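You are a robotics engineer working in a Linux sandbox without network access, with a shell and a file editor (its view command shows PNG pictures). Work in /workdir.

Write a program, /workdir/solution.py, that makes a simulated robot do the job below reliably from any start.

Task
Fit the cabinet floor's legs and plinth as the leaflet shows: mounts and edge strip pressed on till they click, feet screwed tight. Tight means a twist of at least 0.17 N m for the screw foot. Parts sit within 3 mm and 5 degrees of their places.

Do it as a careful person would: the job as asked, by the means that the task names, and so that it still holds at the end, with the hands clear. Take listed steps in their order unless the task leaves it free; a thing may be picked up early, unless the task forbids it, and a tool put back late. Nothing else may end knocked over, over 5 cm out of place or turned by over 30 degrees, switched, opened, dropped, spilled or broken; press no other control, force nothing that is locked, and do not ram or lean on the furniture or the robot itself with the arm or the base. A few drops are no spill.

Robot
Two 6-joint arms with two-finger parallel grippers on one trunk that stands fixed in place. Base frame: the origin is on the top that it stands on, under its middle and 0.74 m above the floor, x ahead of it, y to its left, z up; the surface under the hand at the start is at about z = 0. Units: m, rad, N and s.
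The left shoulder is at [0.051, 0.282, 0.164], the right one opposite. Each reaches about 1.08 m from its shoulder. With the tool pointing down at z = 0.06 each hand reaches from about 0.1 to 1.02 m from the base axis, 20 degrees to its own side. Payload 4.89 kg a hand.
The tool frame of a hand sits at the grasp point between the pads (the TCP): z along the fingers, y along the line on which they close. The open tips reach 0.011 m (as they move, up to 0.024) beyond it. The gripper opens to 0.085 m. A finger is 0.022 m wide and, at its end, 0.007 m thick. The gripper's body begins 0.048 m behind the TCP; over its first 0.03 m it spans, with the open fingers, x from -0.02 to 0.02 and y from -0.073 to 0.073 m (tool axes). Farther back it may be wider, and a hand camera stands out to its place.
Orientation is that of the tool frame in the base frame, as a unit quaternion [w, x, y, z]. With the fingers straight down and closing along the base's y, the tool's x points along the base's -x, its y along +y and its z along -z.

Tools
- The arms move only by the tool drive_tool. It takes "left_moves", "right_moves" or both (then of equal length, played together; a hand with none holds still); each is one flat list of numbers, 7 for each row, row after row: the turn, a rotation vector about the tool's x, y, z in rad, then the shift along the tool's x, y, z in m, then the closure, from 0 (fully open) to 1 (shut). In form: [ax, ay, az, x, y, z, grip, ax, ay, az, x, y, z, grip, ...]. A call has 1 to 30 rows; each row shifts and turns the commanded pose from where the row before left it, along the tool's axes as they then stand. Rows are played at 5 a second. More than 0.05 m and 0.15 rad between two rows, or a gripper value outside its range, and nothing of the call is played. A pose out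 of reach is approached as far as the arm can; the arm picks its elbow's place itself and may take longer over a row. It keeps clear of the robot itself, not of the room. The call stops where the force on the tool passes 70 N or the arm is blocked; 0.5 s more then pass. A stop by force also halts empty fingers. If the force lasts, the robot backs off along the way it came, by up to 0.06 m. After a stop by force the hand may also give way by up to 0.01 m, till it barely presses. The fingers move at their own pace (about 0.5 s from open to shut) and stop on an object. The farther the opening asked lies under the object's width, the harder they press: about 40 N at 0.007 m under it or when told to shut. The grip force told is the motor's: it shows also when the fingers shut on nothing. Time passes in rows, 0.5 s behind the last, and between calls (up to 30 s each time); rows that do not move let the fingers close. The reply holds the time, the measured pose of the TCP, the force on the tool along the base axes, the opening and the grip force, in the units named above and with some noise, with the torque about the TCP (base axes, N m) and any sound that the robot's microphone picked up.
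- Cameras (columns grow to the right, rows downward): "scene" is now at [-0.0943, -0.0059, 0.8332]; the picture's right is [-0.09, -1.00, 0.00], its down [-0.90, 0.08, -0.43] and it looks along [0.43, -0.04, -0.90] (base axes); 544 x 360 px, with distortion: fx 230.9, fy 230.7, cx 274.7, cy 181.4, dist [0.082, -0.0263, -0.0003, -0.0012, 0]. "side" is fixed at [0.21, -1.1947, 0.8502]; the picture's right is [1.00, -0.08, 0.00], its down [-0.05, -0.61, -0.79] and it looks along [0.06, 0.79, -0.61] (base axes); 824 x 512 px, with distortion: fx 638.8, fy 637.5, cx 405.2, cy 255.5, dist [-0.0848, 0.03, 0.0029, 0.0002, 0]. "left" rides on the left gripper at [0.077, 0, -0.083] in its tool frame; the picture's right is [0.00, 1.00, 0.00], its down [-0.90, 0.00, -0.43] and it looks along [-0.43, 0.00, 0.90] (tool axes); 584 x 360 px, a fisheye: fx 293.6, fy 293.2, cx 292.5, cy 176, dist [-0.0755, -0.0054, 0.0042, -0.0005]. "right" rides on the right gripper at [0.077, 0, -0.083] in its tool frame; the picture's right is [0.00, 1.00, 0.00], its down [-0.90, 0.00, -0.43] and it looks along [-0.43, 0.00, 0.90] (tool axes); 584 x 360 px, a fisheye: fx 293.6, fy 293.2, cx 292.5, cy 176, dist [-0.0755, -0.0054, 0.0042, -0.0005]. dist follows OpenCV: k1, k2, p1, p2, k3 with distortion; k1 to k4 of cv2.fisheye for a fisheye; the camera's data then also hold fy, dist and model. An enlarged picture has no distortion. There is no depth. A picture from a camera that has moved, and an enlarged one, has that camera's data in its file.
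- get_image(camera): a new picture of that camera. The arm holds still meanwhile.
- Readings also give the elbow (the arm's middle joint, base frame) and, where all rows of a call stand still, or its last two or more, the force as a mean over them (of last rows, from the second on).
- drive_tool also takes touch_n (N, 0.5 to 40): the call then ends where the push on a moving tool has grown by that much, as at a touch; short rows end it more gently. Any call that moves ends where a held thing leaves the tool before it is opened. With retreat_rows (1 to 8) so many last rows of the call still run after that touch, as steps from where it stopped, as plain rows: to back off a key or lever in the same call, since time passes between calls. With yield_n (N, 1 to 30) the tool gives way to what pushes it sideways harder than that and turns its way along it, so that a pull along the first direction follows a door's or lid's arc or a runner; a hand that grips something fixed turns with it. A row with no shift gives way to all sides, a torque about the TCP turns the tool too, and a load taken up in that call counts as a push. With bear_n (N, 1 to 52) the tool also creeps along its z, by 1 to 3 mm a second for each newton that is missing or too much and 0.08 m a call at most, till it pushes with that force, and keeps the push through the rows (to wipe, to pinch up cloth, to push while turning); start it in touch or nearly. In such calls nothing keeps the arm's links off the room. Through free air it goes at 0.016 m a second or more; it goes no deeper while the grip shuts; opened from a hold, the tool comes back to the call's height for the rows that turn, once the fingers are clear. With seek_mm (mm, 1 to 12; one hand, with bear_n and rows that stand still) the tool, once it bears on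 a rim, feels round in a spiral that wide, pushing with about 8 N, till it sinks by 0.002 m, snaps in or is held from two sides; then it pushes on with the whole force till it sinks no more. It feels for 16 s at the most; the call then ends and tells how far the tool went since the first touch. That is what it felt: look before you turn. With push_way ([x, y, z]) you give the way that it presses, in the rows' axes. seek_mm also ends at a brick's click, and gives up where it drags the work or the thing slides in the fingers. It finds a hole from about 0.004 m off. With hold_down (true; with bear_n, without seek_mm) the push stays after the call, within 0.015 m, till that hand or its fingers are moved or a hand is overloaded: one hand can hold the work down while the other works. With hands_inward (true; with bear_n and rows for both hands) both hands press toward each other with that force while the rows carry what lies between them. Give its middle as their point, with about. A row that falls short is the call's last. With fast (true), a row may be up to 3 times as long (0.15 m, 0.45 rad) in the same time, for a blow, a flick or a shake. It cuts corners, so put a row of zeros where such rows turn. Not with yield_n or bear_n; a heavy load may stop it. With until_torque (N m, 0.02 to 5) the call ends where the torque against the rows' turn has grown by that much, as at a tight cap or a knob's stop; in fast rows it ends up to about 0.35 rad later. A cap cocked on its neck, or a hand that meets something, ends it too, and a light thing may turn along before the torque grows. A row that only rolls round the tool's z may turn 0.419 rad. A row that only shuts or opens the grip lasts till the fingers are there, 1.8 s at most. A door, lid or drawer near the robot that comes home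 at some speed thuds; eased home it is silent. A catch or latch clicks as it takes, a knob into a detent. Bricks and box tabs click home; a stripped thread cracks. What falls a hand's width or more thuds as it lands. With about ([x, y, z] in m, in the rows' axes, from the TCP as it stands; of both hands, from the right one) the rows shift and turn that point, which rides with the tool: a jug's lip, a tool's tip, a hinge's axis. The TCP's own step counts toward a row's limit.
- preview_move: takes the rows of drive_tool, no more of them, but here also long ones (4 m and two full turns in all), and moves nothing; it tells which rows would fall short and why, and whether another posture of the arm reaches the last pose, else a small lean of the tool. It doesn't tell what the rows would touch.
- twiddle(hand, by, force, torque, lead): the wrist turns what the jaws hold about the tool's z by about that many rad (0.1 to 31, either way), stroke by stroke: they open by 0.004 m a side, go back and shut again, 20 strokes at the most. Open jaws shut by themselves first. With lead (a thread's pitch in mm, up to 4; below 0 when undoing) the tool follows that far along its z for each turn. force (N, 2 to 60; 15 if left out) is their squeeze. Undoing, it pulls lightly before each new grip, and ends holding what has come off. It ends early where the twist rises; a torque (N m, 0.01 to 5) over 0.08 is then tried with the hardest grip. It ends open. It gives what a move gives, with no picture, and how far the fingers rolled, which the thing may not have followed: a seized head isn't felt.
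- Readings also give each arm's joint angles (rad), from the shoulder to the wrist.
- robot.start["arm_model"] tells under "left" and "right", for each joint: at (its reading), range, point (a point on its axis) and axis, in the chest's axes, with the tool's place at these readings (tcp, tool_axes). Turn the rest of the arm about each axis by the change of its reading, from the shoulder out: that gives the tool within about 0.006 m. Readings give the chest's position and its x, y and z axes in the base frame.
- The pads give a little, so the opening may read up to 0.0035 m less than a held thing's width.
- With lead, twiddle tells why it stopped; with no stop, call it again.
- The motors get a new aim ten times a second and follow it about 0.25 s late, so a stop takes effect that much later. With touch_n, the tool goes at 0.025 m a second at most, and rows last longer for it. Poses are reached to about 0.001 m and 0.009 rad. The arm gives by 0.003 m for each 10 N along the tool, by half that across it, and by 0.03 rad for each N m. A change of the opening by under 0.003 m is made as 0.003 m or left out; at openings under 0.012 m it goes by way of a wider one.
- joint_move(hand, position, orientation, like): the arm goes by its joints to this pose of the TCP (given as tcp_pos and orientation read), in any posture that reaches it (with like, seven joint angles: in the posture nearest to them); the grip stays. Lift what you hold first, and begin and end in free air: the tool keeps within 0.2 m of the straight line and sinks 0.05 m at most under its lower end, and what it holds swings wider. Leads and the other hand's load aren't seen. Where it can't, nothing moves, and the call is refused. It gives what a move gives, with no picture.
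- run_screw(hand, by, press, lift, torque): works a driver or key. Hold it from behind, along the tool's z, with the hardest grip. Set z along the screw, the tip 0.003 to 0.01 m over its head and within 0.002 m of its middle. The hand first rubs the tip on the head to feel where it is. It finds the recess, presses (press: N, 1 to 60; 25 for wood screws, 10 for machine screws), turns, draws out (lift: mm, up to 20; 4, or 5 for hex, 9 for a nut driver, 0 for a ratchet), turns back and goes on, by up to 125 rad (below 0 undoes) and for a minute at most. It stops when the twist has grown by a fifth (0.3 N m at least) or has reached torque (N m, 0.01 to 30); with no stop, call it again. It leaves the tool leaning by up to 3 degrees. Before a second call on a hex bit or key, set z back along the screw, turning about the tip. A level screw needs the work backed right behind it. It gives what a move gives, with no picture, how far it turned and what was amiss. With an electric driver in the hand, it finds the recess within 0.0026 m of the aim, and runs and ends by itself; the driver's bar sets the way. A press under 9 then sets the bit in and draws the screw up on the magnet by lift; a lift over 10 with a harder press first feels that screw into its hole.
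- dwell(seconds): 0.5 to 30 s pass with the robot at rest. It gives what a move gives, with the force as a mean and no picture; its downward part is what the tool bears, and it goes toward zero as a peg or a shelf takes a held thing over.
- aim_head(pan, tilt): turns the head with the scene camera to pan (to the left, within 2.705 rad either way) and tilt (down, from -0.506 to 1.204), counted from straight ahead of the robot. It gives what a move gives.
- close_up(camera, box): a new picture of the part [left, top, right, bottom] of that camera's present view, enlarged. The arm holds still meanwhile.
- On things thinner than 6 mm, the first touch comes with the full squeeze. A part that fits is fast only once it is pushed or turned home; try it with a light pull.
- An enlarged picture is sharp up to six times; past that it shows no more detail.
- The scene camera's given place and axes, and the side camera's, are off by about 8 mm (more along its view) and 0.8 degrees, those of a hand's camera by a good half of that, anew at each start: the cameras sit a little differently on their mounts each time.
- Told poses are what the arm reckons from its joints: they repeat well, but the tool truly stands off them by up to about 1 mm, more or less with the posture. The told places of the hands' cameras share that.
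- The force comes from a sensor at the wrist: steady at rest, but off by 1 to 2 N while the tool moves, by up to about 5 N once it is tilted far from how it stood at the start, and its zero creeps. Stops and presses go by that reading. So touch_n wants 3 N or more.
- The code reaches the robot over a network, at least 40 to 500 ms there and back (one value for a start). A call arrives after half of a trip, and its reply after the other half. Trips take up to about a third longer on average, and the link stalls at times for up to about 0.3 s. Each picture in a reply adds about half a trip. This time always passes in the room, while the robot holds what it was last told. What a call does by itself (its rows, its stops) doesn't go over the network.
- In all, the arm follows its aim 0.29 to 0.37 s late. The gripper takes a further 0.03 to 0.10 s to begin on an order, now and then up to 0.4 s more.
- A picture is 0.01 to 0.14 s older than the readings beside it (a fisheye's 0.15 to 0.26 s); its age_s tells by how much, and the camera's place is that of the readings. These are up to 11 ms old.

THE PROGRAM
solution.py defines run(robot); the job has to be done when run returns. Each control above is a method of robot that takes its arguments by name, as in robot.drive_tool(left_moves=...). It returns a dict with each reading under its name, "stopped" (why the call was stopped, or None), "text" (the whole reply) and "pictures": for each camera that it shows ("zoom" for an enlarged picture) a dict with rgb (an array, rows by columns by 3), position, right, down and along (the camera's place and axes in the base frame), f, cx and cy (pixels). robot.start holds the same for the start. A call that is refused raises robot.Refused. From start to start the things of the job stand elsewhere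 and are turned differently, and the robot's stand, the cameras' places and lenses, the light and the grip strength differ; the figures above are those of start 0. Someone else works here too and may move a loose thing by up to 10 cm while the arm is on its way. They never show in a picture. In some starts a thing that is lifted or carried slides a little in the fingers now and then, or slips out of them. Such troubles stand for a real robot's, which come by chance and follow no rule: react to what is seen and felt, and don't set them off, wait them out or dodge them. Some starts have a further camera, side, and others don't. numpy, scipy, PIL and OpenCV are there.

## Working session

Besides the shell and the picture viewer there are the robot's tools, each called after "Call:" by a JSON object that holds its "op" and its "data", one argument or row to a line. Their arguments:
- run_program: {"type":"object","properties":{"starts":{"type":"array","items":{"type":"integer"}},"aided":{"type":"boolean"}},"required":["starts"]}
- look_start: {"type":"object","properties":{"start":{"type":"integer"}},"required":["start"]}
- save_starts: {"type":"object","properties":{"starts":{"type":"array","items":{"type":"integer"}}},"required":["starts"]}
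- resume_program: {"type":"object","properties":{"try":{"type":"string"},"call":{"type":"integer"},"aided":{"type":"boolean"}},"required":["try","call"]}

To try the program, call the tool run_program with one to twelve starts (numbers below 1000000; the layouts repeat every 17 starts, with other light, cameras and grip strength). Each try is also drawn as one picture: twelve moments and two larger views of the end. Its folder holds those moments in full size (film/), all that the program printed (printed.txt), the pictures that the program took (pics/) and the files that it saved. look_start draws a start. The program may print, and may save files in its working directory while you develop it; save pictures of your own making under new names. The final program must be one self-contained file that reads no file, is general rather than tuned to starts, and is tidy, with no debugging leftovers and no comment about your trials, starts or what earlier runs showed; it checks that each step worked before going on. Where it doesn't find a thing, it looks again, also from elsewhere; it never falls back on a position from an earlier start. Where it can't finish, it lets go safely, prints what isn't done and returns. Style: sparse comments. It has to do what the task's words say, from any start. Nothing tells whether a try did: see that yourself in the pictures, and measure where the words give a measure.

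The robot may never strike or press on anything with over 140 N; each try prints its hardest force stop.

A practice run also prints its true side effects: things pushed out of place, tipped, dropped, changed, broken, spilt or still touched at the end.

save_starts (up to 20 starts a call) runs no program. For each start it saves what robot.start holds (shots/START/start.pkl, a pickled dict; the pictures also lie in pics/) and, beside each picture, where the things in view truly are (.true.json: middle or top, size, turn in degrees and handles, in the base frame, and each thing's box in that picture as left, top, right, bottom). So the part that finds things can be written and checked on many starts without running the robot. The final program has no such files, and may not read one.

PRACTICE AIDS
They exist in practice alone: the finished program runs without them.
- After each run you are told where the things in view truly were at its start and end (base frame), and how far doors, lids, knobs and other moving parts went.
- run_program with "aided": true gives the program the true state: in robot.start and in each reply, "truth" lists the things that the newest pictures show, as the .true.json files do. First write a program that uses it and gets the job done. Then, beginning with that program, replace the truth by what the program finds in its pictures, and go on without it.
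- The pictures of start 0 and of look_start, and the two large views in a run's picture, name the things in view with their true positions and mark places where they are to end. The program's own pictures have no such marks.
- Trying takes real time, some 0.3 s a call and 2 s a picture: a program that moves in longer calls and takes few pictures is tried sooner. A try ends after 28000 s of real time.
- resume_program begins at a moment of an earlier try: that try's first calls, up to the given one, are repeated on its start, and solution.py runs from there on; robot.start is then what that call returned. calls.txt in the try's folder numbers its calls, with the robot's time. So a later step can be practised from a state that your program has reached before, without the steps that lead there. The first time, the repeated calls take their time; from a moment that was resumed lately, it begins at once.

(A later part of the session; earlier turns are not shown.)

```bash
cd /workdir && cut -c1-170 runs/020_start8/log.txt | grep -v "touch_n\|track\|lower\|SETBACK no way" | tail -75 | head -70; echo; cut -c1-170 runs/020_start13/log.txt | grep "plan\|check_hold\|click_in\|HEARD\|slide_on\|inspect\|stroke\|start_th" | head -120
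```

```text
  149 #103 look (333.4,-49.3,75.9) True 
  193 #124 look (338.9,-260.2,8.3) True 
  201 #130 look (338.9,-260.2,8.3) True 
  216 #138 look (0.0,120.0,20.0) True 
  227 #145 look (0.0,-320.0,20.0) True 
  227 #145 search strip False [12.5s]
  227 #145 survey pa89(329.4,-50.4,11.8) bo73(339.9,160.5,46.2) le92(660,-24,133.3) bl73(299,-382.6,12.7) bl69(300,280.9,12.8) mo93(165.6,11.3,19.1) mo89(399.6,-286.2,28.
  227 #145 plan left mount (399.6,-286.2,28.9) cost 2.8 w34 lean 52,28 FINAL to (381.5,54.6,20.8) 
  240 #152 inspect err (-0.5,-0.5,-0.6) yaw 0.3 tilt 80.0/80 
  249 #156 take True gap 33.6 
  259 #163 check_hold 0.88 err (1.0,0.3,0.4) yaw -0.0 tilt 1.0/0 hold (1.5,7.1,30.4) 
  268 #171 check_hold 0.86 err (0.6,-0.4,0.4) yaw -0.6 tilt 0.3/1 hold (1.5,6.9,30.2) 
  273 #174      l {'bear_n': 10} 5 p (375.1,55.9,53.1) F [-0.7, 2.4, 10.5] T [-0.09, 0.11, -0.04] gap 0.0328 q5 0.391  
  275 #175      l {'bear_n': 32} 5 p (374.9,56.5,51.8) F [-3.7, 5.3, 31.0] T [-0.01, -0.02, -0.01] gap 0.0328 q5 0.393 HEARD snap 
  275 #175 click_in True h (0.3) 
  286 #183 fill ======== mount True 
  286 #183 plan left mount (226.7,-261.6,31.7) cost 3.2 w34 lean 45,46 FINAL to (278.0,54.8,21.5) 
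  297 #190 inspect err (-1.1,-0.4,0.0) yaw 0.2 tilt 90.3/90 
  305 #194      l {} 6 p (226.0,-251.5,119.6) F [1.6, 1.9, 0.3] T [-0.21, 0.21, -0.17] gap 0.0252 q5 2.869  stopped in row 5 (left hand): the held thing left the tool; th
  305 #194 take SETBACK the left arm was held up (stopped in row 5 (left hand): the held thing left the tool; the commanded pose is now the measured one)
  305 #194 plan left mount (165.6,11.3,19.1) cost 3.4 w34 lean 20,43 detour to (589.7,420.0,11.1) 
  313 #196 inspect err (-0.8,0.1,-0.0) yaw -0.4 tilt 94.8/95 
  322 #200 take True gap 34.0 
  335 #207 check_hold 0.80 err (-0.9,-0.3,-0.0) yaw 0.3 tilt 31.5/32 hold (-1.2,13.0,26.5) 
  349 #217 inspect err (-0.2,-0.5,-1.8) yaw 0.2 tilt 32.9/32 
  349 #217 plan left mount (600.8,419.5,26.2) cost 1.5 w34 lean 18,15 FINAL to (278.0,54.8,21.5) 
  358 #224 inspect err (-0.8,-0.6,-0.0) yaw 0.1 tilt 32.8/32 
  367 #228 take True gap 34.0 
  373 #230 check_hold 0.93 err (-0.3,0.1,1.0) yaw -0.0 tilt 1.6/2 hold (0.0,4.6,29.4) 
  377 #233 check_hold 0.93 err (-0.6,-0.1,1.2) yaw -0.1 tilt 0.5/1 hold (-0.2,4.5,29.7) 
  383 #236      l {'bear_n': 10} 5 p (282.1,54.7,52.5) F [-2.3, 0.6, 12.5] T [0.07, -0.05, 0.02] gap 0.034 q5 0.602  
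  385 #237      l {'bear_n': 32} 5 p (281.9,54.5,51.0) F [-5.0, 3.6, 32.9] T [0.35, 0.02, 0.01] gap 0.034 q5 0.606 HEARD snap 
  385 #237 click_in True h (-0.4) 
  392 #242 fill ======== mount True [3.4s]
  392 #242 plan right mount (307.8,404.0,19.1) cost 3.5 w34 lean 20,43 detour to (468.9,-285.2,11.1) 
  410 #246 inspect err (-0.1,0.1,-0.6) yaw -0.3 tilt 95.1/95 
  420 #250 take True gap 34.0 
  430 #257 check_hold 0.82 err (0.1,-0.4,-0.3) yaw -0.3 tilt 32.1/32 hold (-0.3,14.4,26.4) 
  446 #269 look (460.3,-280.7,42.7) True 
  446 #269 inspect err (0.7,-0.3,-1.6) yaw -0.4 tilt 32.9/32 
  446 #269 plan right mount (483.7,-299.3,26.4) cost 1.4 w34 lean 18,15 FINAL to (380.7,-155.7,22.0) 
  450 #271 inspect err (0.7,-0.2,-1.8) yaw -0.4 tilt 32.7/32 
  460 #275 take True gap 34.0 
  462 #277 check_hold 0.92 err (0.7,0.1,-0.6) yaw 0.5 tilt 0.4/1 hold (0.2,2.6,30.6) 
  466 #280 check_hold 0.79 err (0.2,0.0,-0.1) yaw -0.1 tilt 0.3/1 hold (0.1,2.4,30.5) 
  472 #283      r {'bear_n': 10} 5 p (378.6,-154.9,53.1) F [0.3, 0.5, 1.0] T [-0.08, 0.01, 0.01] gap 0.034 q5 0.449  
  474 #284      r {'bear_n': 32} 5 p (378.6,-155.0,51.5) F [-6.7, -4.0, 32.6] T [-0.21, 0.26, -0.05] gap 0.034 q5 0.45 HEARD snap 
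  474 #284 click_in True h (-0.8) 
  483 #290 fill ======== mount True [3.4s]
  486 #292 look (200.0,-240.0,20.0) True 
  486 #292 search mount True 
  486 #292 plan right mount (219.3,-276.3,27.3) cost 1.5 w34 lean 20,15 FINAL to (275.8,-154.6,21.9) 
  497 #299 inspect err (0.6,-0.5,0.3) yaw -2.2 tilt 29.7/32 
  506 #303 take True gap 34.0 
  509 #305 check_hold 0.85 err (-1.1,-0.4,1.0) yaw 0.4 tilt 2.2/0 hold (-0.4,6.0,29.4) 
  513 #308 check_hold 0.93 err (-0.9,0.4,0.7) yaw -0.1 tilt 0.7/2 hold (-0.3,6.3,29.1) 
  519 #311      r {'bear_n': 10} 5 p (282.1,-154.1,52.5) F [-1.0, -0.3, 6.7] T [0.01, -0.07, -0.01] gap 0.034 q5 0.342  
  521 #312      r {'bear_n': 32} 5 p (281.8,-154.5,51.3) F [-7.4, -3.4, 30.4] T [0.1, -0.09, -0.01] gap 0.034 q5 0.339 HEARD snap 
  521 #312 click_in True h (-0.3) 
  528 #317 fill ======== mount True 
  528 #317 plan right clip (574.8,-312.5,13.2) cost 1.9 w44 lean 1,0 FINAL to (277.0,55.2,27.0) 
  538 #324 inspect err (-0.6,-1.3,0.6) yaw 0.3 tilt 0.6/0 
  547 #328      r {} 6 p (575.9,-299.3,105.7) F [0.2, 0.6, 0.7] T [-0.07, 0.03, 0.01] gap 0.0353 q5 -1.468  stopped in row 5 (right hand): the held thing left the tool; t
  547 #328 take SETBACK the right arm was held up (stopped in row 5 (right hand): the held thing left the tool; the commanded pose is now the measured one)
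  547 #328 plan right clip (555.3,285.7,13.4) cost 2.0 w44 lean 2,0 FINAL to (277.0,55.2,27.0) 
  552 #330 inspect err (-0.6,-0.2,-1.1) yaw -0.0 tilt 0.6/0 
  562 #334 take True gap 44.1 
  574 #341 check_hold 0.87 err (-0.7,0.5,-1.3) yaw -0.5 tilt 0.9/0 hold (0.1,0.5,25.7) 
  583 #349 check_hold 0.87 err (-0.4,0.3,-1.5) yaw -0.5 tilt 0.1/1 hold (0.2,0.3,25.6) 
  589 #351 slide_on True h (-0.4) 

  251 #180 plan left mount (528.1,294.3,21.0) cost 3.2 w34 lean 32,62 FINAL to (366.0,41.0,20.8) 
  270 #188 inspect err (-0.9,1.7,-1.2) yaw -0.5 tilt 95.9/95 
  288 #199 check_hold 0.81 err (0.2,1.1,-0.8) yaw -0.5 tilt 0.3/1 hold (1.1,11.7,26.4) 
  295 #207 check_hold 0.67 err (0.4,0.1,-6.6) yaw 1.2 tilt 9.9/1 hold (1.1,8.3,33.5) 
  300 #214 check_hold 0.79 err (-0.1,-1.5,-7.0) yaw 0.7 tilt 0.2/9 hold (1.0,7.8,33.5) 
  310 #220 click_in False h (2.8) 
  322 #231 check_hold 0.82 err (-0.0,-2.5,-6.4) yaw -0.0 tilt 0.1/10 hold (1.0,7.6,33.5) 
  328 #239 check_hold 0.79 err (-0.1,-2.1,-6.2) yaw 0.5 tilt 0.5/10 hold (1.0,7.8,33.5) 
  338 #245 click_in False h (2.6) 
  348 #255 check_hold 0.82 err (-0.1,-2.4,-6.6) yaw -0.3 tilt 0.6/12 hold (1.0,7.6,33.5) 
  354 #263 check_hold 0.79 err (0.1,-2.0,-6.9) yaw 0.6 tilt 0.6/11 hold (1.0,7.8,33.5) 
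  367 #269 click_in False h (-5.0) 
  383 #280 check_hold 0.79 err (-0.8,7.4,-5.0) yaw 0.6 tilt 33.0/42 hold (1.6,5.1,34.8) 
  395 #290 inspect err (1.2,0.4,-0.5) yaw -0.3 tilt 34.7/32 
  395 #290 plan left mount (541.2,-2.6,27.5) cost 1.4 w34 lean 20,15 FINAL to (366.2,40.9,22.0) 
  402 #297 inspect err (1.1,0.5,0.1) yaw -0.2 tilt 34.0/32 
  415 #308 check_hold 0.86 err (0.7,1.0,1.0) yaw 0.4 tilt 1.0/2 hold (-0.7,2.9,30.4) 
  422 #316 check_hold 0.80 err (-0.4,3.5,-0.2) yaw 2.7 tilt 3.8/1 hold (-0.2,-0.2,31.4) 
  427 #323 check_hold 0.80 err (-0.4,3.7,0.7) yaw 2.8 tilt 2.5/3 hold (0.1,-1.2,31.3) 
  432 #330 check_hold 0.84 err (-0.4,4.7,-0.1) yaw 2.5 tilt 2.1/6 hold (0.0,-2.2,32.1) 
  439 #334      l {'bear_n': 32} 5 p (365.7,39.0,49.7) F [-6.6, 7.9, 24.3] T [0.07, -0.02, 0.07] gap 0.0341 q5 2.215 HEARD snap 
  439 #334 click_in True h (-3.8) 
  448 #344 plan left mount (184.2,-301.5,18.7) cost 3.8 w34 lean 11,53 detour to (540.0,10.3,11.1) [2.0s]
  462 #352 inspect err (-0.1,-0.8,-2.5) yaw -0.2 tilt 96.0/95 
  480 #363 check_hold 0.85 err (0.3,1.3,-1.7) yaw 0.4 tilt 25.7/32 hold (-0.5,11.9,25.0) 
  492 #373 inspect err (0.7,0.2,-2.3) yaw 0.1 tilt 33.2/32 
  492 #373 plan left mount (540.7,1.2,25.7) cost 1.5 w34 lean 18,15 FINAL to (366.0,-63.7,20.9) 
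  499 #380 inspect err (0.7,0.8,-0.5) yaw 0.0 tilt 32.9/32 
  513 #391 check_hold 0.91 err (0.5,0.6,1.1) yaw 0.6 tilt 1.0/1 hold (-0.1,3.5,30.2) 
  519 #399 check_hold 0.78 err (0.3,2.5,-0.0) yaw -0.4 tilt 0.6/2 hold (-0.3,1.1,31.0) 
  524 #406 check_hold 0.80 err (0.0,1.7,0.7) yaw 0.0 tilt 1.6/1 hold (-0.4,2.3,30.3) 
  534 #412 click_in False h (5.8) 
  544 #422 check_hold 0.90 err (0.9,-1.3,2.8) yaw 0.4 tilt 5.9/17 hold (-0.4,0.8,25.2) 
  551 #430 check_hold 0.90 err (0.7,-0.7,2.2) yaw -0.3 tilt 2.0/11 hold (-0.4,-0.1,25.8) 
  556 #437 check_hold 0.89 err (0.9,-0.4,1.4) yaw -0.4 tilt 2.0/8 hold (-0.5,-1.2,26.3) 
  561 #444 check_hold 0.86 err (0.9,-0.2,1.0) yaw 0.2 tilt 0.5/6 hold (-0.4,-1.5,26.7) 
  569 #449      l {'bear_n': 42} 5 p (365.6,-65.3,49.4) F [-13.0, 9.6, 43.1] T [0.61, 0.24, 0.05] gap 0.0341 q5 2.325 HEARD snap 
  569 #449 click_in True h (1.8) 
  581 #460 plan left mount (423.8,336.8,19.7) cost 3.4 w34 lean 20,43 detour to (540.0,10.3,11.1) [2.2s]
  590 #467 inspect err (0.4,2.1,-5.1) yaw -1.7 tilt 101.4/95 
  605 #478 check_hold 0.84 err (-0.4,-0.7,-2.9) yaw 0.2 tilt 33.9/26 hold (-0.3,10.1,27.4) 
  616 #488 inspect err (0.0,-0.1,-2.9) yaw -0.2 tilt 33.0/32 
  616 #488 plan left mount (541.0,-3.1,25.1) cost 1.5 w34 lean 18,15 FINAL to (156.2,40.7,21.7) 
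  624 #495 inspect err (0.1,0.6,-0.7) yaw -0.2 tilt 32.6/32 
  638 #506 check_hold 0.90 err (0.1,4.4,-0.6) yaw 0.2 tilt 1.0/11 hold (0.0,5.4,35.4) 
  644 #514 check_hold 0.92 err (0.5,3.2,-1.2) yaw 0.1 tilt 2.8/11 hold (-0.2,6.7,35.6) 
  650 #521 check_hold 0.92 err (0.3,3.4,-1.1) yaw -0.4 tilt 1.6/8 hold (-0.3,7.3,35.3) 
  655 #528 check_hold 0.92 err (0.6,3.0,-1.0) yaw 0.1 tilt 0.8/6 hold (-0.3,8.0,34.9) 
  661 #532      l {'bear_n': 32} 5 p (154.5,49.0,49.7) F [-9.6, 4.6, 25.8] T [-0.14, -0.4, -0.13] gap 0.0341 q5 2.414 HEARD snap 
  661 #532 click_in True h (-6.7) 
  672 #543 plan right mount (275.2,-520.9,18.7) cost 4.2 w34 lean 15,54 detour to (545.2,-8.9,11.1) 
  678 #545 inspect err (0.6,0.3,-0.0) yaw -0.0 tilt 95.0/95 
  694 #556 check_hold 0.86 err (1.1,-1.9,0.3) yaw 0.0 tilt 25.3/32 hold (2.4,12.4,25.5) 
  704 #566 inspect err (-0.8,0.7,-0.8) yaw -0.2 tilt 35.9/32 
  704 #566 plan left mount (539.2,-1.3,27.2) cost 1.5 w34 lean 21,15 FINAL to (156.1,-63.8,21.0) 
  715 #574 inspect err (-0.2,1.4,-2.8) yaw -0.3 tilt 35.1/32 
  729 #585 check_hold 0.93 err (-0.1,1.8,-0.3) yaw 0.1 tilt 2.4/4 hold (-0.0,2.6,30.1) 
  736 #593 check_hold 0.77 err (0.5,1.7,-0.1) yaw -0.1 tilt 1.0/1 hold (0.1,1.9,30.1) 
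  743 #597      l {'bear_n': 32} 5 p (155.7,-66.0,49.4) F [-9.4, 10.9, 26.6] T [-0.16, -0.54, -0.04] gap 0.0341 q5 2.73 HEARD snap 
  743 #597 click_in True h (-3.4) 
  754 #608 plan left clip (546.7,202.1,13.7) cost 1.9 w44 lean 2,0 FINAL to (366.3,40.0,26.9) 
  762 #615 inspect err (1.5,0.9,-1.5) yaw -0.1 tilt 0.5/0 
  777 #626 check_hold 0.81 err (0.6,0.6,-0.7) yaw 0.3 tilt 0.9/1 hold (0.1,-0.2,25.1) 
  784 #634 check_hold 0.83 err (0.7,-0.1,0.6) yaw 0.1 tilt 1.5/1 hold (0.4,-0.8,24.6) 
  790 #636 slide_on True h (0.0) 
  796 #644 plan left clip (476.3,-391.2,12.4) cost 2.2 w44 lean 16,15 FINAL to (156.0,39.7,27.4) 
  805 #651 inspect err (0.7,1.1,-1.8) yaw -0.4 tilt 0.5/0 
  824 #663 check_hold 0.79 err (0.3,0.3,0.6) yaw 0.7 tilt 3.0/2 hold (0.4,4.3,26.1) 
  830 #671 check_hold 0.82 err (0.7,1.3,-0.4) yaw -0.0 tilt 2.1/1 hold (0.5,5.0,28.1) 
  836 #678 check_hold 0.89 err (0.4,1.6,-1.2) yaw -0.4 tilt 0.5/2 hold (0.5,5.4,27.8) 
  842 #680 slide_on True h (-0.0) 
  848 #688 plan left foot (104.8,-203.8,26.7) cost 1.0 w51 lean 0,0 FINAL to (366.0,39.5,56.4) 
  857 #696 inspect err (0.4,-0.0,-0.7) yaw 0.0 tilt 0.5/0 
  874 #708 check_hold 0.71 err (-0.0,0.6,-1.6) yaw 0.0 tilt 1.2/1 hold (0.4,-1.0,59.4) 
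  881 #716 check_hold 0.71 err (-0.4,1.1,-1.0) yaw 0.0 tilt 0.2/1 hold (-0.0,-1.0,58.4) 
  884 #718 start_thread True h (11.4) 
  890 #719      l {'bear_n': 4, 'until_torque': 0.16} 23 p (367.0,38.0,123.0) F [-0.2, 0.3, 3.9] T [-0.19, 0.0, 0.04] gap 0.0517 q5 -2.965 HEARD pop 
  890 #719 stroke False turned 5.6 
  902 #723 stroke False turned 11.6 
  915 #728 stroke False turned 17.5 
  932 #736 stroke True turned 19.0 
  942 #746 plan left foot (335.5,406.5,20.5) cost 2.7 w51 lean 22,50 FINAL to (367.3,-64.6,55.4) 
  950 #753 inspect err (1.8,-2.5,-0.3) yaw 0.0 tilt 76.2/73 
  968 #764 check_hold 0.73 err (1.6,1.8,-2.1) yaw 0.0 tilt 2.5/6 hold (-0.1,4.7,56.1) 
  974 #772 check_hold 0.76 err (1.6,1.7,-3.8) yaw 0.0 tilt 0.9/3 hold (0.2,5.6,58.0) 
  979 #779 check_hold 0.77 err (1.8,1.9,-3.8) yaw 0.0 tilt 1.4/3 hold (0.2,5.5,57.8) 
  982 #781 start_thread True h (9.4) 
 1002 #799      l {} 1 p (367.1,-65.1,125.4) F [-0.2, 0.2, -0.3] T [-0.11, 0.01, 0.01] gap 0.0517 q5 2.965 HEARD pop 
 1007 #800 stroke False turned 5.9 
 1008 #801      l {} 1 p (367.3,-64.6,120.7) F [0.2, 0.6, -0.3] T [-0.1, 0.05, -0.01] gap 0.0645 q5 -2.967 HEARD snap 
 1019 #804 stroke False turned 11.9 
 1034 #809 stroke False turned 17.8 
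 1050 #817 stroke True turned 18.6 
 1061 #828 plan right foot (179.5,-480.1,18.5) cost 22.1 w34 lean 34,33 detour to (553.3,-23.1,11.1) 
 1066 #830 inspect err (1.1,0.6,-0.9) yaw 0.0 tilt 71.4/72 
 1082 #841 check_hold 0.80 err (1.5,-1.2,-0.9) yaw 0.0 tilt 71.2/73 hold (0.3,13.7,26.9) 
 1092 #851 inspect err (1.3,-0.7,1.1) yaw 0.0 tilt 72.6/72 
 1092 #851 plan left foot (535.3,8.3,21.1) cost 2.8 w51 lean 38,35 FINAL to (157.5,39.8,56.9) 
 1103 #859 inspect err (1.1,0.0,-1.6) yaw 0.0 tilt 72.7/72 
 1118 #870 check_hold 0.82 err (1.0,0.8,0.4) yaw 0.0 tilt 0.9/1 hold (-0.6,4.0,55.3) 
 1125 #878 check_hold 0.89 err (1.1,0.2,0.3) yaw 0.0 tilt 1.2/0 hold (-0.3,3.2,55.6) 
 1130 #885 check_hold 0.90 err (0.1,-0.1,1.2) yaw 0.0 tilt 0.4/0 hold (-0.3,3.2,55.1) 
 1133 #887      l {'touch_n': 4} 5 p (154.9,36.0,123.4) F [-0.5, -0.4, 0.9] T [0.13, -0.08, -0.04] gap 0.0517 q5 2.571 HEARD pop stopped in row 5 (left hand): the force o
 1133 #887 start_thread True h (12.2) 
 1134 #888      l {} 1 p (155.1,37.0,123.4) F [-0.7, -0.6, -0.1] T [0.1, -0.12, -0.03] gap 0.0601 q5 2.571 HEARD snap 
```

```bash
cd /workdir && ls && wc -l src/*
```

```text
exp
pics
runs
shots
solution.py
src
start0
tools
v
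   93 src/a_geom.py
   77 src/b_solid.py
  189 src/c_arm.py
   84 src/d_kit.py
   97 src/e_view.py
   88 src/f_fit.py
  163 src/g_find.py
  240 src/h_robot.py
  130 src/i_survey.py
  161 src/j_plan.py
  127 src/k_carry.py
  249 src/l_job.py
 1698 total
```

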